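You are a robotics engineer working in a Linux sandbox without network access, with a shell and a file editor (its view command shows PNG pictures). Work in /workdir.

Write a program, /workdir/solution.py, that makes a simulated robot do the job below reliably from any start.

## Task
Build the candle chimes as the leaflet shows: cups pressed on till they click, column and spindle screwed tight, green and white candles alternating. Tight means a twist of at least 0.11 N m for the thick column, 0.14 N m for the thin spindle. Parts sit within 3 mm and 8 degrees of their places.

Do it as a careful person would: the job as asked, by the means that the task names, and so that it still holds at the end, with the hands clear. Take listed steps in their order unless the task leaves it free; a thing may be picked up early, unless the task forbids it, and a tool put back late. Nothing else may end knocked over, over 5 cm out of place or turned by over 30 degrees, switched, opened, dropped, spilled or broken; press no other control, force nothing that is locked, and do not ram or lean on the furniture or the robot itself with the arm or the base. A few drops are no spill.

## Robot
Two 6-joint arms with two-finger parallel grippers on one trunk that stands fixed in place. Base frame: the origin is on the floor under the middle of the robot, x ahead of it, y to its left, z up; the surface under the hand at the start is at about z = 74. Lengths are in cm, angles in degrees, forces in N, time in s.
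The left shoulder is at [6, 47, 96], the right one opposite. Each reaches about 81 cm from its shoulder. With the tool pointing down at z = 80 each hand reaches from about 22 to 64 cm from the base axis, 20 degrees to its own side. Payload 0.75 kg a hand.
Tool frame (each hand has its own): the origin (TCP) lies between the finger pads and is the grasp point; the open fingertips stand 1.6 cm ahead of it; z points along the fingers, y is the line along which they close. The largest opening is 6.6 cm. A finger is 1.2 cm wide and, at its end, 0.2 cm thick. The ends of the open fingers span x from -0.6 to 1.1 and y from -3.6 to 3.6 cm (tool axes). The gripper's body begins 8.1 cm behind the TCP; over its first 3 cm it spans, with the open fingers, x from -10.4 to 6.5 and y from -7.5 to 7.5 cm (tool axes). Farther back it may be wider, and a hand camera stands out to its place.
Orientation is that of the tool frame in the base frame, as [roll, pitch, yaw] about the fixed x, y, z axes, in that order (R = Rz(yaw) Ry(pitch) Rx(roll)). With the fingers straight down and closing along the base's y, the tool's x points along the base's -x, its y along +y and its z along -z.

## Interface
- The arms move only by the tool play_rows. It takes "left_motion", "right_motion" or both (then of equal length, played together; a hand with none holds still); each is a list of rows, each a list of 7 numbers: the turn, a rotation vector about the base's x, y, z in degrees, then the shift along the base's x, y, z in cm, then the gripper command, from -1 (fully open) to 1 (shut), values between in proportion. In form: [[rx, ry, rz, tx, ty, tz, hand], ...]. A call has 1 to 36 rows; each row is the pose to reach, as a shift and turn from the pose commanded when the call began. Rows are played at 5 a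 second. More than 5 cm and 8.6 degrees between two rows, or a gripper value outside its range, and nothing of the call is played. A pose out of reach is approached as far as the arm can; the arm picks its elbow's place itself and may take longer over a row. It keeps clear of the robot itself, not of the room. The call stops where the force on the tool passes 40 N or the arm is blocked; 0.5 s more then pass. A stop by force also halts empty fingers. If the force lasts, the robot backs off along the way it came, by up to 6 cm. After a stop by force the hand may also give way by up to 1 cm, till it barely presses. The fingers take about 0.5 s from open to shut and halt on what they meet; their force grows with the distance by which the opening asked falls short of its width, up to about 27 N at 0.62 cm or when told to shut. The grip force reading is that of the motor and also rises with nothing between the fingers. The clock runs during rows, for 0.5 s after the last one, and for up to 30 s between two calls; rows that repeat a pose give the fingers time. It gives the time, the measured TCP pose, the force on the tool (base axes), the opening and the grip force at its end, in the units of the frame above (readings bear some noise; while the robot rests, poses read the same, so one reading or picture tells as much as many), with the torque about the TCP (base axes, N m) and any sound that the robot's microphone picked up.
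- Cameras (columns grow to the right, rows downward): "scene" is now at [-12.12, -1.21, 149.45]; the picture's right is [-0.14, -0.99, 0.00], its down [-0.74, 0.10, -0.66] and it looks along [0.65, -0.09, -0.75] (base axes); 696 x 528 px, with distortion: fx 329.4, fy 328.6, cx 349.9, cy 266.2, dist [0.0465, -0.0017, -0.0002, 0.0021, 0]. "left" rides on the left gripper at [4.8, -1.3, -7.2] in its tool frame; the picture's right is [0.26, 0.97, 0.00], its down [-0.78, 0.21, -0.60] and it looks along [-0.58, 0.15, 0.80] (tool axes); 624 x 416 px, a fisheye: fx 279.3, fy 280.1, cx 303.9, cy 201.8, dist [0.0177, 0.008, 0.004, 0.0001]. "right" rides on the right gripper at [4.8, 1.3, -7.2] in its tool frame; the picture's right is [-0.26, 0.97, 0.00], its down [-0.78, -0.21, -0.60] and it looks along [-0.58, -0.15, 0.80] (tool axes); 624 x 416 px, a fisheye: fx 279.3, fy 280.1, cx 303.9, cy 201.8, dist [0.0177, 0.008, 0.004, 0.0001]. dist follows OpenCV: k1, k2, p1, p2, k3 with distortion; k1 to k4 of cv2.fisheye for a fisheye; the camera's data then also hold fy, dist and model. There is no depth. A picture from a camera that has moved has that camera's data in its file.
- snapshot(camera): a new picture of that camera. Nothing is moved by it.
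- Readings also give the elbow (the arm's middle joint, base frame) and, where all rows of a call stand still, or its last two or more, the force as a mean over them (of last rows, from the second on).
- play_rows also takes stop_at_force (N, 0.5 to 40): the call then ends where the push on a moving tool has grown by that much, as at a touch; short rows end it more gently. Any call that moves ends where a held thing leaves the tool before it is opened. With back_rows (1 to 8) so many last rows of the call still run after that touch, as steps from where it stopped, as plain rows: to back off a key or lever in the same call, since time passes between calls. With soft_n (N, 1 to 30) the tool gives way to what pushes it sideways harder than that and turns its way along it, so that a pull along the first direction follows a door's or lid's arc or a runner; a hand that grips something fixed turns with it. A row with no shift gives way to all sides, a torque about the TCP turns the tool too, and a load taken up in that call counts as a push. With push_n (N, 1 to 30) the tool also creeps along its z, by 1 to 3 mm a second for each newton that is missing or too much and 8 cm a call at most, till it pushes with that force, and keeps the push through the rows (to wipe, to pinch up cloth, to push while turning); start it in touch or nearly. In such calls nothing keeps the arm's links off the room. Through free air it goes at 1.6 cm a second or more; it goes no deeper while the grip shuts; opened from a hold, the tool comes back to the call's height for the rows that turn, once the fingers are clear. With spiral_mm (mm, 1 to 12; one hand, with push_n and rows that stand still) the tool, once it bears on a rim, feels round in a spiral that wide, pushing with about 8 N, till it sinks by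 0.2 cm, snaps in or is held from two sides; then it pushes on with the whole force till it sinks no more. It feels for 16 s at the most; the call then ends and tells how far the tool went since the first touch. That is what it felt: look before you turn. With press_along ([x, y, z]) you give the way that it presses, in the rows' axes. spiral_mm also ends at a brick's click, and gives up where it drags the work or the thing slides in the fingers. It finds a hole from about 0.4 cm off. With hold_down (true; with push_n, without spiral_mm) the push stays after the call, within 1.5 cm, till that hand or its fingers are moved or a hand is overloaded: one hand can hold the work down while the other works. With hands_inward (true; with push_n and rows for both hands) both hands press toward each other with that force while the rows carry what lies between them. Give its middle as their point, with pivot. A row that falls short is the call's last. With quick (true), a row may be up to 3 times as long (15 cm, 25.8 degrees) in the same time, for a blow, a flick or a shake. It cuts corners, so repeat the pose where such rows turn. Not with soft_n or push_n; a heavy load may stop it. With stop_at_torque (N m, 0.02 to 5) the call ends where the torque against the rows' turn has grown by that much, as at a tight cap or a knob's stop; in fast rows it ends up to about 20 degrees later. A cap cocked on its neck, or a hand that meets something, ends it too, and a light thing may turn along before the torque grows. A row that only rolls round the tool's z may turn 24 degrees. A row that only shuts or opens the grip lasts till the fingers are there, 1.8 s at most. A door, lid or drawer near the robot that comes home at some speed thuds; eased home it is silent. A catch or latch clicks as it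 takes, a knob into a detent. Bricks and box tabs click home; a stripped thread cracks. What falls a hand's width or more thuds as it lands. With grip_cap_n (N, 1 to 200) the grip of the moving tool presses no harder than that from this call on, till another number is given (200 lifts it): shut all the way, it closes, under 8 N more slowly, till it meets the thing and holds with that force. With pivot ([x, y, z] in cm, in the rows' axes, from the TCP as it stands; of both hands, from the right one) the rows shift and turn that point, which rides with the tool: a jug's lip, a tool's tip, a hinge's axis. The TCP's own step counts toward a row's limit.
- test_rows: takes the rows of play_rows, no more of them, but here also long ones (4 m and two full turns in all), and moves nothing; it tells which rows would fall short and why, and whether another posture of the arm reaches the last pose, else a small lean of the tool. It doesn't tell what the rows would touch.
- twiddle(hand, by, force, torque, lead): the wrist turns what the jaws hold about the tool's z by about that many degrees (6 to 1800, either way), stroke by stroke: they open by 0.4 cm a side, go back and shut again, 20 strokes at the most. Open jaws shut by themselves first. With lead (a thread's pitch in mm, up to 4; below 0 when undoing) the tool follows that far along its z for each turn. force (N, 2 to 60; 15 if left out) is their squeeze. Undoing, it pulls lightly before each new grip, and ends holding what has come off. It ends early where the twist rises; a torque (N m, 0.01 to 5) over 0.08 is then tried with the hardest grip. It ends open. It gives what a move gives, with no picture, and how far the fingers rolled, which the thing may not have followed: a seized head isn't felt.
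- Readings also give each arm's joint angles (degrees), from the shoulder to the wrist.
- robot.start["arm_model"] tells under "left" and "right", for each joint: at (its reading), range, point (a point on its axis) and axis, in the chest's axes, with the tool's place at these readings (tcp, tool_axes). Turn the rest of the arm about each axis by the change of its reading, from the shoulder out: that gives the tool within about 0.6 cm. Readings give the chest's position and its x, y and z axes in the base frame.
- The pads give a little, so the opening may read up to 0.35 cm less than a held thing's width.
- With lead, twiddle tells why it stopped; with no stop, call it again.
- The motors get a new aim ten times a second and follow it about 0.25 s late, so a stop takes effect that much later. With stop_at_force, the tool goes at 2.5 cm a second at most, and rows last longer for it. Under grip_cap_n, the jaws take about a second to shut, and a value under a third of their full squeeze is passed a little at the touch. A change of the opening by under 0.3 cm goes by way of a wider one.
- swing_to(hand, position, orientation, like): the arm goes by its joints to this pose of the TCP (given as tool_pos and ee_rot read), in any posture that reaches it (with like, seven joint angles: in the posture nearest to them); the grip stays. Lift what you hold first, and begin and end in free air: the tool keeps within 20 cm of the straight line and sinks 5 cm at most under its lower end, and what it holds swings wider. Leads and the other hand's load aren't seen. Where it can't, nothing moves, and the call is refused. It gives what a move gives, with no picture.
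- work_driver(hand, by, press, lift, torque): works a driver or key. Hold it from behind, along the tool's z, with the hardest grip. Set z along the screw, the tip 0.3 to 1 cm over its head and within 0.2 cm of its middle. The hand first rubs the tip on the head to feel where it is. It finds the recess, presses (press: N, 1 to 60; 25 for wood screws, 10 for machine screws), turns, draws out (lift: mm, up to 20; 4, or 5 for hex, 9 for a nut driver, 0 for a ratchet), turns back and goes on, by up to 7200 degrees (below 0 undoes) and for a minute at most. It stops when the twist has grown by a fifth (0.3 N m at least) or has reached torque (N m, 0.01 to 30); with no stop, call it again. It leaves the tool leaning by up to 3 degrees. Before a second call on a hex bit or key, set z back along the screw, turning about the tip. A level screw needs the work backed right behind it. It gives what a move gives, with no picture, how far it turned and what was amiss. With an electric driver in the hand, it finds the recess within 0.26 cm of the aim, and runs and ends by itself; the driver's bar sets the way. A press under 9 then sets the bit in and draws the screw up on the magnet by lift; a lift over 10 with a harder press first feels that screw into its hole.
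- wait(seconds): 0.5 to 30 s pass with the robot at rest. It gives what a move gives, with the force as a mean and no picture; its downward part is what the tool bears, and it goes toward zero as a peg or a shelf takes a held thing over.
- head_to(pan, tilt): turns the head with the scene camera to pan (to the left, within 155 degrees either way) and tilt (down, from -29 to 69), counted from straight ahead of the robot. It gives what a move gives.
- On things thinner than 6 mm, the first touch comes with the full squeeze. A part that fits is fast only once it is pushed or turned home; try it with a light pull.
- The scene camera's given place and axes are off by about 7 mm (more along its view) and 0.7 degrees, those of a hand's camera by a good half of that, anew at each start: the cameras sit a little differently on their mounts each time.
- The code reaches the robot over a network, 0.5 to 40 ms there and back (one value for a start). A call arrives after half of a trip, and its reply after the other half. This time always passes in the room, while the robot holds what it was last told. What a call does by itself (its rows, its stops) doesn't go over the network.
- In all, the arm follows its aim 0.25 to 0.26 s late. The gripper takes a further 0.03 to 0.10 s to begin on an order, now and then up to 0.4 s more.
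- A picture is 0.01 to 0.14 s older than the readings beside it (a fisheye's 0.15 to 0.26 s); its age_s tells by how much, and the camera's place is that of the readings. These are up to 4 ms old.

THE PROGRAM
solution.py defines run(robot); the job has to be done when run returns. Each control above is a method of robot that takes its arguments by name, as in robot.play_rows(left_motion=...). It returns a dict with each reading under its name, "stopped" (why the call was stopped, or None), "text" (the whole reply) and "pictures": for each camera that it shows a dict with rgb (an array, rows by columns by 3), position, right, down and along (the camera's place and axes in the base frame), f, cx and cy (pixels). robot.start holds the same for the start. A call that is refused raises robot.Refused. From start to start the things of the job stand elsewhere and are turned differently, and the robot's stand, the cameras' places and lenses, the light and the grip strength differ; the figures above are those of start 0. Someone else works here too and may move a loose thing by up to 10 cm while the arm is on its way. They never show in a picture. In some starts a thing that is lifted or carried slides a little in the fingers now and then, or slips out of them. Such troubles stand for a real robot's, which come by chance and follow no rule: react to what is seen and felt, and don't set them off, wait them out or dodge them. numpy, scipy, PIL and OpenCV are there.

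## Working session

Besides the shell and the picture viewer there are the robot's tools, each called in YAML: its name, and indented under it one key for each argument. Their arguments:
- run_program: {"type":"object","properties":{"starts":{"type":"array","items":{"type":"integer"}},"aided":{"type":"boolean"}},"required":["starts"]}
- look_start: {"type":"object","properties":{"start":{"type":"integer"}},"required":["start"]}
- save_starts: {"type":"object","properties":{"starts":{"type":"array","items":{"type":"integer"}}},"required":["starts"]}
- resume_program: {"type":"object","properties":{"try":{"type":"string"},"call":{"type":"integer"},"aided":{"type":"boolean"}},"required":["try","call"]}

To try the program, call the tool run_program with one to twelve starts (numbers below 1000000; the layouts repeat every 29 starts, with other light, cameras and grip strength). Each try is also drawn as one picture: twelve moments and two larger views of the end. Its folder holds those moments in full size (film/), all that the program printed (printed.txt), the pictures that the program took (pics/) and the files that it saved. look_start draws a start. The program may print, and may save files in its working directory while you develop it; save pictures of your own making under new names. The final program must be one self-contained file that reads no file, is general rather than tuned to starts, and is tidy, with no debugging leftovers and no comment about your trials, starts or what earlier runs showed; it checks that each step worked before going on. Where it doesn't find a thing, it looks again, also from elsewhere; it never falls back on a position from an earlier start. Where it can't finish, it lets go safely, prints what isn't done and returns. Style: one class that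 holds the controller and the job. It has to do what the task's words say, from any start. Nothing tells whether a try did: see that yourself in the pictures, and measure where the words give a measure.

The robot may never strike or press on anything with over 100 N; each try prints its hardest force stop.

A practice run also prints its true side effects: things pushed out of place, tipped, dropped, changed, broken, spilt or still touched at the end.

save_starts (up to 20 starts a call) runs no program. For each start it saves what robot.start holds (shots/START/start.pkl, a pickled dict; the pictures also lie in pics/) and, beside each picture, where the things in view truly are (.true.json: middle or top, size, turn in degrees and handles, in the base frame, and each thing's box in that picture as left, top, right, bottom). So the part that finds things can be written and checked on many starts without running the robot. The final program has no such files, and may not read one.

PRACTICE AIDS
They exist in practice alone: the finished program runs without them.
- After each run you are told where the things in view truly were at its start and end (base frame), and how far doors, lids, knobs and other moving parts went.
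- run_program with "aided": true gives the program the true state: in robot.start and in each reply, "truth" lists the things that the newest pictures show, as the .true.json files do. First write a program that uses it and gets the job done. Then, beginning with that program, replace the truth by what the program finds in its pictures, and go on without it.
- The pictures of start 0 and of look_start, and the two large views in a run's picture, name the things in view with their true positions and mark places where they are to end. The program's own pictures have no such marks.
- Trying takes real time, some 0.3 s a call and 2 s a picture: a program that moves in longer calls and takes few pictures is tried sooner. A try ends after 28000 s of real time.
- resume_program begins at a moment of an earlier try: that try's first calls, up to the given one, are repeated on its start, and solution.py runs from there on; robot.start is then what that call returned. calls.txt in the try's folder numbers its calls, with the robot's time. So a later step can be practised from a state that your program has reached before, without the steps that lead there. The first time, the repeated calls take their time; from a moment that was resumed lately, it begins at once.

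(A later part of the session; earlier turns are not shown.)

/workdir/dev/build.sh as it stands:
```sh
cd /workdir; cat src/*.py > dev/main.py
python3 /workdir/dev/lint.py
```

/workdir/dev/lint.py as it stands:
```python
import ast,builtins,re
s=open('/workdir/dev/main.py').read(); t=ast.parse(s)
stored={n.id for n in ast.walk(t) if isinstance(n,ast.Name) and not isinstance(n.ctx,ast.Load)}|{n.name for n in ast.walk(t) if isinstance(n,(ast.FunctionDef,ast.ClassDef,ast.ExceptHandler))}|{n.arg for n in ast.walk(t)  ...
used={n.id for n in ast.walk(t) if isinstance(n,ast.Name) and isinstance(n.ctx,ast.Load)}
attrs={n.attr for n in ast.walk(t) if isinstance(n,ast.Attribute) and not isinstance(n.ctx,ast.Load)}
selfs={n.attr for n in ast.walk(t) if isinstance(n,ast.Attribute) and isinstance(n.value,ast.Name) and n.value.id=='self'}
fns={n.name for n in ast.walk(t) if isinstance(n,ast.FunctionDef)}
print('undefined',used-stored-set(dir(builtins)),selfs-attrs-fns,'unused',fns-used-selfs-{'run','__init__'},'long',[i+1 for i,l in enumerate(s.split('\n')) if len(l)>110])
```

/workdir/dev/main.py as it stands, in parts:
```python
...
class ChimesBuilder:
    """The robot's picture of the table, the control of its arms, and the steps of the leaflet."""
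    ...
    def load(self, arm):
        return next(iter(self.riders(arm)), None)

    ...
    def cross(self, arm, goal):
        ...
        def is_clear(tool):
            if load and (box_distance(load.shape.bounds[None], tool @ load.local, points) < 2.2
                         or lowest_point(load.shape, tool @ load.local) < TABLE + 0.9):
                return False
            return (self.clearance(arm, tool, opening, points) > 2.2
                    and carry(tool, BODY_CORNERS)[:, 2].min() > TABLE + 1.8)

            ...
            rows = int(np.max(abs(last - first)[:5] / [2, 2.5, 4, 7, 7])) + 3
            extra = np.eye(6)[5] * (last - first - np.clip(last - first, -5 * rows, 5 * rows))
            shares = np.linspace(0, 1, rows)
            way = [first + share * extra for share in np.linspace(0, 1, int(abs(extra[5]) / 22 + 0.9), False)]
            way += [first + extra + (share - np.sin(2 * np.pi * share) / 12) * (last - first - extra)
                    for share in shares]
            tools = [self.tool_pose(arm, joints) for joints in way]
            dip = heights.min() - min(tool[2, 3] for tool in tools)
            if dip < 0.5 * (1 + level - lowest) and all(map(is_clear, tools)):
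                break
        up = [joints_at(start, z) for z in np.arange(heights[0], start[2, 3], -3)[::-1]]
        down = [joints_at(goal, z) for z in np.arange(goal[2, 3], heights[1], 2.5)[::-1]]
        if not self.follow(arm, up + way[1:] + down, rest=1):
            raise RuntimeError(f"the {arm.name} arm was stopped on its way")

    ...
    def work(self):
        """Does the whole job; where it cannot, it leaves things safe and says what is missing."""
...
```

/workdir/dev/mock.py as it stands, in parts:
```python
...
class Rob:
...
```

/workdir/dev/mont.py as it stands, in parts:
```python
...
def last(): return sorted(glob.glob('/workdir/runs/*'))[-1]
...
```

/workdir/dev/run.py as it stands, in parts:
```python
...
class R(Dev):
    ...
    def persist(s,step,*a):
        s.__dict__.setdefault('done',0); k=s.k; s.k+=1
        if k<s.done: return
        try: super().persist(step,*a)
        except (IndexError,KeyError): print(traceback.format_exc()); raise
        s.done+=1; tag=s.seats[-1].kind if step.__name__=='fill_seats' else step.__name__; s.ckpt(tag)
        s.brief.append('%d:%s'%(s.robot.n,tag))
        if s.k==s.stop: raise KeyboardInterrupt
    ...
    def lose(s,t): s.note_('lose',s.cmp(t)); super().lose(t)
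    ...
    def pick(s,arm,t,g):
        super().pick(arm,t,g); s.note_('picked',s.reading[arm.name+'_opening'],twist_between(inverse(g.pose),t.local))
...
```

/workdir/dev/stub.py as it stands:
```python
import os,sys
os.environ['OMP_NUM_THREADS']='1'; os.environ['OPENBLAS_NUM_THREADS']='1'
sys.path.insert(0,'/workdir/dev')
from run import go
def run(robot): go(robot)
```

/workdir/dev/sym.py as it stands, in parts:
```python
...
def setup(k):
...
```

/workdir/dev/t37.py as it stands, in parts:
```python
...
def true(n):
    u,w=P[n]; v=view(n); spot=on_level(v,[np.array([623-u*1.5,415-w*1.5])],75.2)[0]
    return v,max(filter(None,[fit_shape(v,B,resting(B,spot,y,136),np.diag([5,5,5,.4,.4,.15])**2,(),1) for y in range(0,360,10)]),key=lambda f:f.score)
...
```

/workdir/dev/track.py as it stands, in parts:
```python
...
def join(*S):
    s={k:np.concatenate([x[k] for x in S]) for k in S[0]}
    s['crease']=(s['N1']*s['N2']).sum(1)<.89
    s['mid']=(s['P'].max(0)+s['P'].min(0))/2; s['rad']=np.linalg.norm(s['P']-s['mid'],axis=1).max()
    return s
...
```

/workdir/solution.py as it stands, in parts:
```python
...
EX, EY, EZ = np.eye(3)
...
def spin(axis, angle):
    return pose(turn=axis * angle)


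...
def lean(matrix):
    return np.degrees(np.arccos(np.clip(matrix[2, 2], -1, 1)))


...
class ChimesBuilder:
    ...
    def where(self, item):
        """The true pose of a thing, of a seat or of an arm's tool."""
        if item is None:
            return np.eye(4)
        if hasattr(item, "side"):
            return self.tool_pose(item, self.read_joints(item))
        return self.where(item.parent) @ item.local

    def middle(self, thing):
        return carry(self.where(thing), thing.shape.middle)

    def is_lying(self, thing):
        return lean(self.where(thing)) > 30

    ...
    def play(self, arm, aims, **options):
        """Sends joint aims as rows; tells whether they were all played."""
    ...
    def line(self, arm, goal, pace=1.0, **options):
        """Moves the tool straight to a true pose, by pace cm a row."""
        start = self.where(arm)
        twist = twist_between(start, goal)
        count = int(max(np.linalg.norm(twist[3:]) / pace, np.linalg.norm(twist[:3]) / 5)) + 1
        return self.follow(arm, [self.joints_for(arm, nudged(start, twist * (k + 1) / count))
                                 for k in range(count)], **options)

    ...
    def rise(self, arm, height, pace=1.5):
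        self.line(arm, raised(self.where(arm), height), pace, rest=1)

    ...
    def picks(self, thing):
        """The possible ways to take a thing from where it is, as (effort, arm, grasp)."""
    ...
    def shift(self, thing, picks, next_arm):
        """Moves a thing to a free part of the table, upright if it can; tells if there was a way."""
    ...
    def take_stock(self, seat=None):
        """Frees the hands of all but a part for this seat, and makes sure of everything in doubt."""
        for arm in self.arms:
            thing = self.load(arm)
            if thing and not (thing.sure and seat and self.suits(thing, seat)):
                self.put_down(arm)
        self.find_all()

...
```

```bash
cd /workdir/dev; grep -n "JOINT_LOW\s*[,=]\|JOINT_HIGH\s*=\|PLATE_EDGE\s*[,=]\|PLATE_TOP\s*=\|BODY_CORNERS =" ../src/a_head.py; grep -n "def solve_joints" -A28 ../src/a_head.py; grep -n "def hand_boxes" -A16 ../src/a_head.py; cat > t39.py <<'EOF'
from mock import *
import main,inspect,textwrap
src=textwrap.dedent(inspect.getsource(ChimesBuilder.cross))
src=src.replace("        if dip < 0.5","        if load and load.kind=='cup': print('  lev %.1f dip %.1f bulge %.1f'%(level-lowest,dip,max(t[2,3] for t in tools)-heights.max()),''.join('.' if is_clear(t) else 'X' for t in tools),first.round(),last.round())\n        if dip < 0.5")
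exec(src,vars(main)); ChimesBuilder.cross=main.cross
class M(Mock):
    def mount(s,kind,*a,**k):
        if kind!='cup': sys.exit()
        return super().mount(kind,*a,**k)
k=int(sys.argv[1]); s=setup(k); s.__class__=M; s.H=[]; s.robot=Rob(s)
s.work()
EOF
for k in 15 11; do OMP_NUM_THREADS=1 python3 t39.py $k > /tmp/o$k & done; wait; cat /tmp/o15 /tmp/o11
```

```text
18:JOINT_LOW = np.array([-120.0, -60.0, 26.0, -100.0, 12.0, -168.0])
19:JOINT_HIGH = np.array([120.0, 69.5, 160.0, 100.0, 121.0, 168.0])
30:PLATE_EDGE, PLATE_TOP = 18.3, 83.3
162:BODY_CORNERS = corners_of(BODY)
199:def solve_joints(side, tool):
200-    """Joint angles, elbow up, for a tool pose from the shoulder; stretched if it is too far."""
201-    wrist = tool[:3, 3] - HAND * tool[:3, 2]
202-    span, upper = np.linalg.norm(wrist), np.linalg.norm(UPPER_ARM)
203-    slope = heading((wrist[2], np.hypot(*wrist[:2])))
204-    cosines = [(upper ** 2 + span ** 2 - FOREARM ** 2) / (2 * upper * span),
205-               (FOREARM ** 2 + span ** 2 - upper ** 2) / (2 * FOREARM * span)]
206-    above, below = np.degrees(np.arccos(np.clip(cosines, -1, 1)))
207-    above += heading(UPPER_ARM[::-2])
208-    rest = spin(EY, -slope - below) @ spin(EZ, -heading(wrist)) @ tool
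209-    return np.array([side * heading(wrist), slope - above, above + below,
210-                     side * heading(rest[:2, 2]), lean(rest),
211-                     side * heading((-rest[2, 0], rest[2, 1]))])
212-
213-
214-def weight_torques(joints):
215-    """Roughly what the arm's own weight puts on each joint, in N m."""
216-    _, shoulder, elbow, roll, wrist, _ = np.radians(joints)
217-    slope = shoulder + elbow
218-    hand = 0.7 * (np.sin(slope) * np.cos(wrist) + np.cos(slope) * np.cos(roll) * np.sin(wrist))
219-    forearm = hand + 3.53 * np.sin(slope)
220-    return np.array([0, forearm + 6.18 * np.sin(shoulder + 0.196), forearm, 0, hand, 0])
221-
222-
223-def loft(rings, step=0.22):
224-    """A solid through rings of corners: points along its edges, and its convex slices."""
225-    rings = np.array(rings, float)
226-    nexts, corners = np.roll(rings, -1, 1), rings.shape[1]
227-    faces = unit(np.cross(nexts[1:] - rings[:-1], rings[1:] - nexts[:-1]))
148:def hand_boxes(opening):
149-    """Boxes round both fingers together, and round the hand's body with a margin."""
150-    levels = np.array([-5.4, -4.0, -2.4, -1.0, 0.0, 0.8, 1.6])
151-    low, high, _, back = (np.interp(levels[:-1], FINGER[:, 0], row) for row in FINGER.T[1:])
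152-    levels[0] = FINGER[0, 0]
153-    fingers = np.stack([np.c_[low, -back - opening / 2, levels[:-1]],
154-                        np.c_[high, back + opening / 2, levels[1:]]], 1)
155-    return np.r_[fingers, BODY + [[-0.6], [0.6]]]
156-
157-
158-def corners_of(boxes):
159-    return np.array([corner for low, high in boxes for corner in itertools.product(*zip(low, high))])
160-
161-
162-BODY_CORNERS = corners_of(BODY)
163-
164-
  lev 0.0 dip 0.0 bulge -0.0 .....XXXXX..... [63. 45. 71. -0. 53.  0.] [38. 38. 86. -2. 46.  9.]
  lev 1.5 dip 0.0 bulge 0.0 ......XXX...... [63. 44. 71. -0. 55.  0.] [38. 37. 86. -2. 48.  9.]
  lev 3.0 dip 0.0 bulge 0.0 ......XXX...... [63. 43. 70. -0. 57.  0.] [38. 35. 85. -2. 50.  9.]
  lev 4.5 dip 0.0 bulge 0.0 ......XX....... [63. 42. 70. -0. 58.  0.] [38. 34. 84. -2. 52.  8.]
  lev 6.0 dip 0.0 bulge 0.0 .......X....... [63. 41. 69. -0. 61.  0.] [38. 32. 84. -2. 54.  8.]
  lev 7.5 dip 0.0 bulge 0.0 ............... [63. 40. 68. -0. 63.  0.] [38. 31. 83. -2. 56.  8.]
  lev 0.0 dip 0.0 bulge 0.0 ......XXX.XXX [ 43.  26. 109.   1.  35.  -6.] [62. 46. 67.  0. 57. -1.]
  lev 1.5 dip 0.0 bulge 0.2 ............. [ 43.  24. 109.   1.  38.  -6.] [62. 46. 67.  0. 57. -1.]
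  lev 0.0 dip 0.0 bulge 0.0 .....XXXXX.....XXXXX [ 38.  14. 129.  -0.  37.  43.] [ 68.  40.  79.   0.  61. -94.]
  lev 1.5 dip 0.0 bulge 0.4 .......XXX.....XX... [ 38.  12. 129.  -0.  40.  43.] [ 68.  39.  79.   0.  61. -94.]
  lev 3.0 dip 0.0 bulge 0.5 .................... [ 38.   9. 128.  -0.  43.  43.] [ 68.  38.  79.   0.  63. -94.]
  lev 0.0 dip 0.0 bulge 0.0 ........XXXX [37. 44. 74.  0. 62. -8.] [56. 44. 72.  0. 65. -7.]
  lev 1.5 dip 0.0 bulge 0.0 ............ [37. 43. 73.  0. 64. -8.] [56. 43. 71.  0. 65. -7.]
  lev 0.0 dip 0.0 bulge 0.0 ....XXXX....XXX [ 38.  20. 119.   0.  41.  -5.] [62. 34. 90. -0. 56. -1.]
  lev 1.5 dip 0.0 bulge 0.1 .....XXX....... [ 38.  18. 119.   0.  44.  -5.] [62. 34. 90. -0. 56. -1.]
  lev 3.0 dip 0.0 bulge 0.2 .....XXX....... [ 38.  16. 118.   0.  46.  -5.] [62. 32. 89. -0. 58. -1.]
  lev 4.5 dip 0.0 bulge 0.2 .....XXX....... [ 38.  14. 117.   0.  49.  -5.] [62. 31. 89. -0. 61. -1.]
  lev 6.0 dip 0.0 bulge 0.2 ......X........ [ 38.  12. 117.   0.  52.  -5.] [62. 29. 88. -0. 63. -1.]
  lev 7.5 dip 0.0 bulge 0.3 ............... [ 38.  10. 116.   0.  54.  -5.] [62. 28. 87. -0. 65. -1.]
  lev 0.0 dip 0.0 bulge 0.1 ....XXXXXX.XXXXXX.... [66. 56. 51.  0. 63. -0.] [ 47.  18. 124.  -1.  28.   3.]
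  lev 1.5 dip 0.0 bulge 0.5 ......XXX...XXXXX.... [66. 55. 51.  0. 64. -0.] [ 47.  16. 124.  -1.  30.   3.]
  lev 3.0 dip 0.0 bulge 0.7 ............XXXX..... [66. 54. 50.  0. 66. -0.] [ 47.  14. 123.  -1.  33.   3.]
  lev 4.5 dip 0.0 bulge 0.9 ............XXXX..... [66. 53. 49.  0. 68. -0.] [ 47.  12. 122.  -1.  36.   3.]
  lev 6.0 dip 0.0 bulge 1.1 ............XXXX..... [66. 52. 48.  0. 70. -0.] [ 47.   9. 122.  -1.  39.   3.]
  lev 7.5 dip 0.0 bulge 1.2 .............XX...... [66. 51. 46.  0. 73. -0.] [ 47.   8. 121.  -1.  42.   3.]
  lev 9.0 dip 0.0 bulge 1.4 ..................... [66. 50. 45.  0. 75. -0.] [ 47.   6. 120.  -1.  45.   3.]
  lev 0.0 dip 0.0 bulge 0.0 ........ [50. 42. 77. -0. 61. 50.] [39. 34. 93. -0. 52. 54.]
  lev 0.0 dip 0.0 bulge 0.0 ...XXXXXX.XXXX [ 47.  22. 115.   0.  43.   2.] [62. 45. 69. -0. 66.  8.]
  lev 1.5 dip 0.0 bulge 0.2 ....XXXX...... [ 47.  20. 115.   0.  45.   2.] [62. 45. 69. -0. 66.  8.]
  lev 3.0 dip 0.0 bulge 0.3 ....XXXX...... [ 47.  18. 114.   0.  48.   2.] [62. 43. 68. -0. 68.  8.]
  lev 4.5 dip 0.0 bulge 0.4 ....XXXX...... [ 47.  16. 114.   0.  50.   2.] [62. 42. 67. -0. 70.  8.]
  lev 6.0 dip 0.0 bulge 0.5 .....XXX...... [ 47.  14. 113.   0.  53.   2.] [62. 41. 66. -0. 72.  8.]
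  lev 7.5 dip 0.0 bulge 0.5 .....XX....... [ 47.  13. 112.   0.  56.   2.] [62. 40. 65. -0. 75.  8.]
  lev 9.0 dip 0.0 bulge 0.6 .............. [ 47.  11. 111.   0.  58.   2.] [62. 39. 64. -0. 77.  8.]
  lev 0.0 dip 0.0 bulge 0.0 ........XXX [ 42.  29. 102.  -7.  40.  32.] [57. 46. 68. -4. 57. 23.]
  lev 1.5 dip 0.0 bulge 0.1 ........... [ 42.  28. 102.  -7.  42.  31.] [57. 45. 68. -4. 57. 23.]
  lev 0.0 dip 0.0 bulge -0.0 .....XXXX.XXX [ 39.  14. 129.  -0.  37.  21.] [60. 34. 90. -0. 56. 24.]
  lev 1.5 dip 0.0 bulge 0.3 .....XXXX.... [ 39.  12. 128.  -0.  40.  21.] [60. 34. 89. -0. 57. 24.]
  lev 3.0 dip 0.0 bulge 0.3 .....XXXX.... [ 39.  10. 128.  -0.  43.  21.] [60. 32. 89. -0. 59. 24.]
  lev 4.5 dip 0.0 bulge 0.4 ......XXX.... [ 39.   7. 127.  -0.  46.  21.] [60. 31. 88. -0. 61. 24.]
  lev 6.0 dip 0.0 bulge 0.5 ......XX..... [ 39.   5. 126.  -0.  49.  21.] [60. 30. 87. -0. 63. 24.]
  lev 7.5 dip 0.0 bulge 0.5 ............. [ 39.   3. 125.  -0.  52.  21.] [60. 28. 86. -0. 65. 24.]
  lev 0.0 dip 0.0 bulge 0.0 ......XX.....XXX [33. 59. 45.  3. 55. -8.] [ 57.  31.  98. -20.  36.  50.]
  lev 1.5 dip 0.0 bulge 0.0 ................ [33. 58. 45.  3. 57. -7.] [ 57.  31.  98. -20.  36.  50.]
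```

```bash
cd /workdir; cat > dev/drop3.py <<'EOF'
from run import *
import run
class B(R):
    def build(s):
        s.persist(s.survey)
        s.bells=[t for t in s.kit if t.kind=='bell']
        for b in s.bells*2:
            s.persist(s.dropit,b); s.persist(s.right)
    def dropit(s,b):
        s.take_stock(); p=s.picks(b)
        if not p: return True
        _,arm,g=p[0]; s.pick(arm,b,g); rng=np.random.default_rng(s.robot.n)
        s.rise(arm,rng.uniform(3,6))
        s.line(arm,s.where(arm)@spin(EX,rng.choice([-1,1])*rng.uniform(25,40)))
        arm.opening=g.width+1.2; s.play(arm,[arm.aim]*2); s.lose(b); s.rise(arm,4); s.t0=s.robot.n
        return True
    def right(s):
        n=s.robot.n; s.take_stock()
        def d(b):
            t=s.true(b); return '%.0f/%s(%.1f)'%(lean(s.where(b)),t and t['tilt'],np.linalg.norm(s.middle(b)-t['centre']) if t else -1)
        print(n,'+%d'%(s.robot.n-n),*map(d,s.bells),end=' | ')
        for b in s.bells:
            if s.is_lying(b):
                p=s.picks(b)
                if not p or not s.shift(b,p,p[0][1]): raise LookupError('nopick')
                b.relays+=1; return False
        return True
def go(robot): run.go(robot,limit=480,cls=B)
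EOF
sed 's/from run import go/from drop3 import go/' dev/stub.py > solution.py; cd dev; python3 -c "import drop3"
```

```text
(no output)
```

run_program:
  starts: [520010,520011,520015,520016,520018,520023]
  aided: true

```text
start 520010: the program ran to its end; ended at 249 s after 102 calls; force stops 0; side effects: none; picture: runs/073_start520010/film.png
truly, at the start (base frame, cm): chimes foot middle [45.1, -4.8, 75.1], turned -81.0 degrees; green chime candle middle [44.0, 36.3, 77.6], turned -73.0 degrees; white chime candle middle [45.4, 31.5, 77.6], turned -73.0 degrees; green chime candle middle [46.9, 26.7, 77.6], turned -73.0 degrees; white chime candle middle [48.3, 22.0, 77.6], turned -73.0 degrees; bell bar middle [22.1, -34.7, 74.9], turned 86.0 degrees; bell middle [30.8, 0.2, 75.3], turned -106.0 degrees; bell middle [27.8, -6.5, 75.3], turned 176.0 degrees; fan wheel middle [50.0, -43.9, 75.7], turned 14.0 degrees; clover striker middle [48.3, -21.0, 79.0], turned -84.0 degrees; clover striker middle [48.9, -27.1, 79.0], turned -84.0 degrees; candle cup middle [30.9, 7.8, 75.4], turned -69.0 degrees; candle cup middle [38.5, 8.4, 75.4], turned 150.0 degrees; candle cup middle [60.2, 11.5, 75.4], turned 171.0 degrees; candle cup middle [30.1, 27.6, 75.4], turned -78.0 degrees; thick column middle [33.0, 15.5, 77.8], turned -146.0 degrees
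truly, at the end (base frame, cm): chimes foot middle [45.1, -4.8, 75.1], turned -81.0 degrees; green chime candle middle [44.0, 36.3, 77.6], turned -73.0 degrees; white chime candle middle [45.4, 31.5, 77.6], turned -73.0 degrees; green chime candle middle [46.9, 26.7, 77.6], turned -73.0 degrees; white chime candle middle [48.3, 22.0, 77.6], turned -73.0 degrees; bell bar middle [22.1, -34.7, 74.9], turned 86.0 degrees; bell middle [31.8, 1.8, 75.3], turned -88.0 degrees; bell middle [29.1, -5.6, 75.3], turned -170.0 degrees; fan wheel middle [50.0, -43.9, 75.7], turned 14.0 degrees; clover striker middle [48.3, -21.0, 79.0], turned -84.0 degrees; clover striker middle [48.9, -27.1, 79.0], turned -84.0 degrees; candle cup middle [30.9, 7.8, 75.4], turned -69.0 degrees; candle cup middle [38.5, 8.4, 75.4], turned 150.0 degrees; candle cup middle [60.2, 11.5, 75.4], turned 171.0 degrees; candle cup middle [30.1, 27.6, 75.4], turned -78.0 degrees; thick column middle [33.0, 15.5, 77.8], turned -146.0 degrees
47 +4 2/0(0.2) 0/0(0.2) | 63 +4 0/0(0.2) 1/0(0.2) | 79 +4 2/0(0.2) 1/0(0.2) | 95 +4 0/0(0.2) 2/0(0.2) | 102 Not done: cup 1, cup 2, cup 3, cup 4, column 1, bar 1, spindle 1, bell
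99:right 102:clear_hands [] cpu 70

start 520011: the program ran to its end; ended at 255 s after 107 calls; force stops 0; side effects: none; picture: runs/073_start520011/film.png
truly, at the start (base frame, cm): chimes foot middle [49.3, -10.8, 75.1], turned -78.0 degrees; green chime candle middle [57.7, 17.6, 77.6], turned -66.0 degrees; white chime candle middle [59.7, 13.0, 77.6], turned -66.0 degrees; green chime candle middle [61.7, 8.5, 77.6], turned -66.0 degrees; white chime candle middle [63.7, 3.9, 77.6], turned -66.0 degrees; bell bar middle [34.3, -23.8, 74.9], turned 172.0 degrees; bell middle [44.4, -34.9, 75.3], turned -52.0 degrees; bell middle [30.6, -31.7, 75.3], turned 153.0 degrees; fan wheel middle [50.3, -48.6, 75.7], turned -102.0 degrees; clover striker middle [61.3, -27.2, 79.0], turned -128.0 degrees; clover striker middle [57.5, -32.0, 79.0], turned -128.0 degrees; candle cup middle [29.7, -13.4, 75.4], turned -126.0 degrees; candle cup middle [49.2, 4.7, 75.4], turned -3.0 degrees; candle cup middle [44.7, 21.9, 75.4], turned 32.0 degrees; candle cup middle [60.9, 28.2, 75.4], turned -5.0 degrees; thick column middle [39.4, 11.0, 77.8], turned 132.0 degrees
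truly, at the end (base frame, cm): chimes foot middle [49.3, -10.8, 75.1], turned -78.0 degrees; green chime candle middle [57.7, 17.6, 77.6], turned -66.0 degrees; white chime candle middle [59.7, 13.0, 77.6], turned -66.0 degrees; green chime candle middle [61.7, 8.5, 77.6], turned -66.0 degrees; white chime candle middle [63.7, 3.9, 77.6], turned -66.0 degrees; bell bar middle [34.3, -23.8, 74.9], turned 172.0 degrees; bell middle [51.3, -36.6, 75.3], turned -43.0 degrees; bell middle [29.2, -27.6, 75.3], turned 142.0 degrees; fan wheel middle [50.3, -48.6, 75.7], turned -102.0 degrees; clover striker middle [61.3, -27.2, 79.0], turned -128.0 degrees; clover striker middle [57.5, -32.0, 79.0], turned -128.0 degrees; candle cup middle [29.7, -13.4, 75.4], turned -126.0 degrees; candle cup middle [49.2, 4.7, 75.4], turned -3.0 degrees; candle cup middle [44.7, 21.9, 75.4], turned 32.0 degrees; candle cup middle [60.9, 28.2, 75.4], turned -5.0 degrees; thick column middle [39.4, 11.0, 77.8], turned 132.0 degrees
41 +4 1/0(0.7) 0/0(0.7) | 58 +4 1/0(0.7) 4/0(0.6) | 64 bell 1 is not where it was.
84 +4 1/0(0.6) 4/0(0.7) | 100 +4 1/0(0.6) 2/0(0.6) | 107 Not done: cup 1, cup 2, cup 3, cup 4, column 1, bar 1, spindle 1, bell
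104:right 107:clear_hands [] cpu 71

start 520015: the program ran to its end; ended at 275 s after 123 calls; force stops 0; side effects: none; picture: runs/073_start520015/film.png
truly, at the start (base frame, cm): chimes foot middle [37.7, -7.5, 75.1], turned 170.0 degrees; green chime candle middle [62.7, 21.3, 77.6], turned -91.0 degrees; white chime candle middle [62.6, 16.3, 77.6], turned -91.0 degrees; green chime candle middle [62.5, 11.3, 77.6], turned -91.0 degrees; white chime candle middle [62.4, 6.3, 77.6], turned -91.0 degrees; bell bar middle [24.3, -23.1, 74.9], turned -104.0 degrees; bell middle [62.3, -6.8, 75.3], turned 38.0 degrees; bell middle [34.0, -31.8, 75.3], turned -130.0 degrees; fan wheel middle [54.8, -52.1, 75.7], turned 128.0 degrees; clover striker middle [49.7, -29.1, 79.0], turned -58.0 degrees; clover striker middle [52.9, -34.4, 79.0], turned -58.0 degrees; candle cup middle [33.9, 7.6, 75.4], turned -13.0 degrees; candle cup middle [34.7, 19.0, 75.4], turned 56.0 degrees; candle cup middle [48.1, 25.9, 75.4], turned -26.0 degrees; candle cup middle [47.7, 11.9, 75.4], turned -54.0 degrees; thick column middle [42.9, 34.3, 77.8], turned -114.0 degrees
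truly, at the end (base frame, cm): chimes foot middle [37.7, -7.5, 75.1], turned 170.0 degrees; green chime candle middle [62.7, 21.3, 77.6], turned -91.0 degrees; white chime candle middle [62.6, 16.3, 77.6], turned -91.0 degrees; green chime candle middle [62.5, 11.3, 77.6], turned -91.0 degrees; white chime candle middle [62.4, 6.3, 77.6], turned -91.0 degrees; bell bar middle [24.3, -23.1, 74.9], turned -104.0 degrees; bell middle [64.0, -14.3, 75.3], turned 1.0 degrees; bell middle [34.2, -36.5, 75.3], turned -134.0 degrees; fan wheel middle [54.8, -52.1, 75.7], turned 128.0 degrees; clover striker middle [49.7, -29.1, 79.0], turned -58.0 degrees; clover striker middle [52.9, -34.4, 79.0], turned -58.0 degrees; candle cup middle [33.9, 7.6, 75.4], turned -13.0 degrees; candle cup middle [34.7, 19.0, 75.4], turned 56.0 degrees; candle cup middle [48.1, 25.9, 75.4], turned -26.0 degrees; candle cup middle [47.7, 11.9, 75.4], turned -54.0 degrees; thick column middle [42.9, 34.3, 77.8], turned -114.0 degrees
48 +4 1/0(0.3) 0/0(0.2) | 65 +5 1/0(0.2) 1/0(0.3) | 83 +4 0/0(0.3) 1/0(0.3) | 96 bell 2 has left the fingers.
116 +4 0/0(0.3) 1/0(0.1) | 123 Not done: cup 1, cup 2, cup 3, cup 4, column 1, bar 1, spindle 1, bell
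120:right 123:clear_hands [] cpu 68

start 520016: the program ran to its end; ended at 458 s after 178 calls; force stops 0; side effects: none; picture: runs/073_start520016/film.png
truly, at the start (base frame, cm): chimes foot middle [43.4, -4.6, 75.1], turned -98.0 degrees; green chime candle middle [48.5, 33.7, 77.6], turned -112.0 degrees; white chime candle middle [46.7, 29.1, 77.6], turned -112.0 degrees; green chime candle middle [44.8, 24.5, 77.6], turned -112.0 degrees; white chime candle middle [43.0, 19.8, 77.6], turned -112.0 degrees; bell bar middle [31.1, -35.9, 74.9], turned 103.0 degrees; bell middle [45.9, -31.4, 75.3], turned -83.0 degrees; bell middle [58.1, -6.6, 75.3], turned -127.0 degrees; fan wheel middle [45.9, -51.0, 75.7], turned 174.0 degrees; clover striker middle [51.4, -18.7, 79.0], turned -75.0 degrees; clover striker middle [52.9, -24.6, 79.0], turned -75.0 degrees; candle cup middle [26.6, -9.9, 75.4], turned 107.0 degrees; candle cup middle [57.1, 0.3, 75.4], turned -152.0 degrees; candle cup middle [24.7, 17.8, 75.4], turned 126.0 degrees; candle cup middle [33.6, 11.7, 75.4], turned 38.0 degrees; thick column middle [54.5, 35.1, 77.8], turned -167.0 degrees
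truly, at the end (base frame, cm): chimes foot middle [43.4, -4.6, 75.1], turned -98.0 degrees; green chime candle middle [48.5, 33.7, 77.6], turned -112.0 degrees; white chime candle middle [46.7, 29.1, 77.6], turned -112.0 degrees; green chime candle middle [44.8, 24.5, 77.6], turned -112.0 degrees; white chime candle middle [43.0, 19.8, 77.6], turned -112.0 degrees; bell bar middle [31.1, -35.9, 74.9], turned 103.0 degrees; bell middle [40.5, -33.9, 75.3], turned -71.0 degrees; bell middle [49.0, 10.7, 75.3], turned 121.0 degrees; fan wheel middle [45.9, -51.0, 75.7], turned 174.0 degrees; clover striker middle [51.4, -18.7, 79.0], turned -75.0 degrees; clover striker middle [52.9, -24.6, 79.0], turned -75.0 degrees; candle cup middle [26.6, -9.9, 75.4], turned 107.0 degrees; candle cup middle [57.1, 0.3, 75.4], turned -152.0 degrees; candle cup middle [24.7, 17.8, 75.4], turned 126.0 degrees; candle cup middle [33.6, 11.7, 75.4], turned 38.0 degrees; thick column middle [54.5, 35.1, 77.8], turned -167.0 degrees
43 +4 0/0(0.3) 0/0(0.5) | 60 +11 0/0(0.3) 136/136(0.5) | 87 +4 0/0(0.2) 1/0(0.4) | 104 +6 127/135(4.3) 1/0(0.4) | 113 bell 1 is not where it was.
115 +5 135/135(0.2) 1/0(0.4) | 134 +4 135/135(0.2) 1/0(0.4) | 154 +4 0/0(0.3) 1/0(0.4) | 171 +4 0/0(0.3) 1/0(0.4) | 178 Not done: cup 1, cup 2, cup 3, cup 4, column 1, bar 1, spindle 1, bell
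175:right 178:clear_hands [] cpu 140

start 520018: the program ran to its end; ended at 376 s after 149 calls; force stops 0; side effects: none; picture: runs/073_start520018/film.png
truly, at the start (base frame, cm): chimes foot middle [57.3, -4.1, 75.1], turned -87.0 degrees; green chime candle middle [67.8, 27.2, 77.6], turned -119.0 degrees; white chime candle middle [65.4, 22.8, 77.6], turned -119.0 degrees; green chime candle middle [63.0, 18.4, 77.6], turned -119.0 degrees; white chime candle middle [60.6, 14.0, 77.6], turned -119.0 degrees; bell bar middle [45.3, -44.6, 74.9], turned 33.0 degrees; bell middle [36.4, -31.7, 75.3], turned 128.0 degrees; bell middle [37.4, -20.6, 75.3], turned 93.0 degrees; fan wheel middle [59.4, -46.7, 75.7], turned 94.0 degrees; clover striker middle [59.7, -23.5, 79.0], turned -66.0 degrees; clover striker middle [62.1, -29.1, 79.0], turned -66.0 degrees; candle cup middle [62.9, 36.8, 75.4], turned 166.0 degrees; candle cup middle [35.9, 17.6, 75.4], turned 116.0 degrees; candle cup middle [44.0, 4.5, 75.4], turned 179.0 degrees; candle cup middle [52.0, 13.1, 75.4], turned -35.0 degrees; thick column middle [51.0, 20.8, 77.8], turned 166.0 degrees
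truly, at the end (base frame, cm): chimes foot middle [57.3, -4.1, 75.1], turned -87.0 degrees; green chime candle middle [67.8, 27.2, 77.6], turned -119.0 degrees; white chime candle middle [65.4, 22.8, 77.6], turned -119.0 degrees; green chime candle middle [63.0, 18.4, 77.6], turned -119.0 degrees; white chime candle middle [60.6, 14.0, 77.6], turned -119.0 degrees; bell bar middle [45.3, -44.6, 74.9], turned 33.0 degrees; bell middle [41.2, -39.3, 75.3], turned 118.0 degrees; bell middle [31.2, -14.7, 75.3], turned 91.0 degrees; fan wheel middle [59.4, -46.7, 75.7], turned 94.0 degrees; clover striker middle [59.7, -23.5, 79.0], turned -66.0 degrees; clover striker middle [62.1, -29.1, 79.0], turned -66.0 degrees; candle cup middle [62.9, 36.8, 75.4], turned 166.0 degrees; candle cup middle [35.9, 17.6, 75.4], turned 116.0 degrees; candle cup middle [44.0, 4.5, 75.4], turned 179.0 degrees; candle cup middle [52.0, 13.1, 75.4], turned -35.0 degrees; thick column middle [51.0, 20.8, 77.8], turned 166.0 degrees
38 +4 2/0(0.6) 0/0(0.7) | 54 +13 2/0(0.6) 139/136(1.1) | 69 bell 2 has shifted.
71 +0 2/0(0.6) 136/136(0.8) | 87 +5 2/0(0.6) 0/0(0.7) | 104 +6 1/0(0.6) 1/0(0.7) | 122 +4 1/0(0.6) 136/136(0.8) | 142 +4 1/0(0.6) 1/0(0.8) | 149 Not done: cup 1, cup 2, cup 3, cup 4, column 1, bar 1, spindle 1, bell
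146:right 149:clear_hands [] cpu 121

start 520023: the program ran to its end; ended at 481 s after 146 calls; force stops 0; side effects: none; picture: runs/073_start520023/film.png
truly, at the start (base frame, cm): chimes foot middle [52.1, 3.0, 75.1], turned 167.0 degrees; green chime candle middle [55.2, 30.9, 77.6], turned -91.0 degrees; white chime candle middle [55.2, 25.9, 77.6], turned -91.0 degrees; green chime candle middle [55.1, 20.9, 77.6], turned -91.0 degrees; white chime candle middle [55.0, 15.9, 77.6], turned -91.0 degrees; bell bar middle [62.8, -34.6, 74.9], turned -47.0 degrees; bell middle [35.3, -15.6, 75.3], turned 164.0 degrees; bell middle [36.7, -7.3, 75.3], turned 63.0 degrees; fan wheel middle [47.8, -43.9, 75.7], turned -64.0 degrees; clover striker middle [51.7, -20.1, 79.0], turned -54.0 degrees; clover striker middle [55.3, -25.0, 79.0], turned -54.0 degrees; candle cup middle [44.8, 17.2, 75.4], turned -120.0 degrees; candle cup middle [38.3, 28.9, 75.4], turned -69.0 degrees; candle cup middle [35.1, 22.8, 75.4], turned -84.0 degrees; candle cup middle [34.6, 7.6, 75.4], turned 36.0 degrees; thick column middle [58.1, 38.0, 77.8], turned 71.0 degrees
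truly, at the end (base frame, cm): chimes foot middle [52.1, 3.0, 75.1], turned 167.0 degrees; green chime candle middle [55.2, 30.9, 77.6], turned -91.0 degrees; white chime candle middle [55.2, 25.9, 77.6], turned -91.0 degrees; green chime candle middle [55.1, 20.9, 77.6], turned -91.0 degrees; white chime candle middle [55.0, 15.9, 77.6], turned -91.0 degrees; bell bar middle [62.8, -34.6, 74.9], turned -47.0 degrees; bell middle [33.2, -13.4, 75.3], turned 156.0 degrees; bell middle [15.5, -7.7, 5.7], turned 124.0 degrees; fan wheel middle [47.8, -43.9, 75.7], turned -64.0 degrees; clover striker middle [51.7, -20.1, 79.0], turned -54.0 degrees; clover striker middle [55.3, -25.0, 79.0], turned -54.0 degrees; candle cup middle [44.8, 17.2, 75.4], turned -120.0 degrees; candle cup middle [38.3, 28.9, 75.4], turned -69.0 degrees; candle cup middle [35.1, 22.8, 75.4], turned -84.0 degrees; candle cup middle [34.6, 7.6, 75.4], turned 36.0 degrees; thick column middle [58.1, 38.0, 77.8], turned 71.0 degrees
40 +4 6/0(0.3) 0/0(0.3) | 56 +4 4/0(0.3) 2/0(0.3) | 72 +70 133/0(39.6) 1/0(0.2) | 144 bell 1 is not where it was.
LIMIT
60:right 72:dropit [] cpu 160
```

```bash
cd /workdir; cp dev/final_070.py solution.py
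```

```text
(no output)
```

```bash
cd /workdir; sh dev/build.sh; cp dev/main.py solution.py; cp dev/main.py dev/final_074.py; cp -r src dev/src_074; diff dev/final_070.py solution.py; python3 -c "import solution; print('ok')"; rm -rf __pycache__
```

```text
undefined set() set() unused {'work'} long []
1370c1370,1371
<             if not view.arm or kind != "bell" and place[0, 3] > self.table[0, 0] + 1:
---
>             on_table = place[0, 3] > self.table[0, 0] + 1
>             if not view.arm or on_table and kind != "bell":
1376,1378c1377,1378
<             if kind == "bell":
<                 return is_steel(view, fit)
<             return carry(place, SHAPES[kind].middle)[0] > near_edge(view, maps) + 0.2
---
>             on_table = on_table or carry(place, SHAPES[kind].middle)[0] > near_edge(view, maps) + 0.2
>             return on_table and (kind != "bell" or is_steel(view, fit))
1487,1488c1487,1491
<             places = [raised(resting(thing.shape, self.middle(thing), *attitude), height)
<                       for attitude in self.attitudes(thing, 10)]
---
>             # The sighting of a fallen bell is drawn toward its shadow, so places around it are tried too.
>             vague = thing.kind == "bell" and self.surveyed and not thing.sure
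>             shifts = [0] + vague * [1.3 * spin(EZ, angle)[:3, 0] for angle in range(15, 360, 60)]
>             places = [raised(resting(thing.shape, self.middle(thing) + shift, *attitude), height)
>                       for shift in shifts for attitude in self.attitudes(thing, 20 if vague else 10)]
2123c2126
<         if surplus() < 6 or bar.relays > 5:
---
>         if surplus() < 5 or bar.relays > 5:
ok
```

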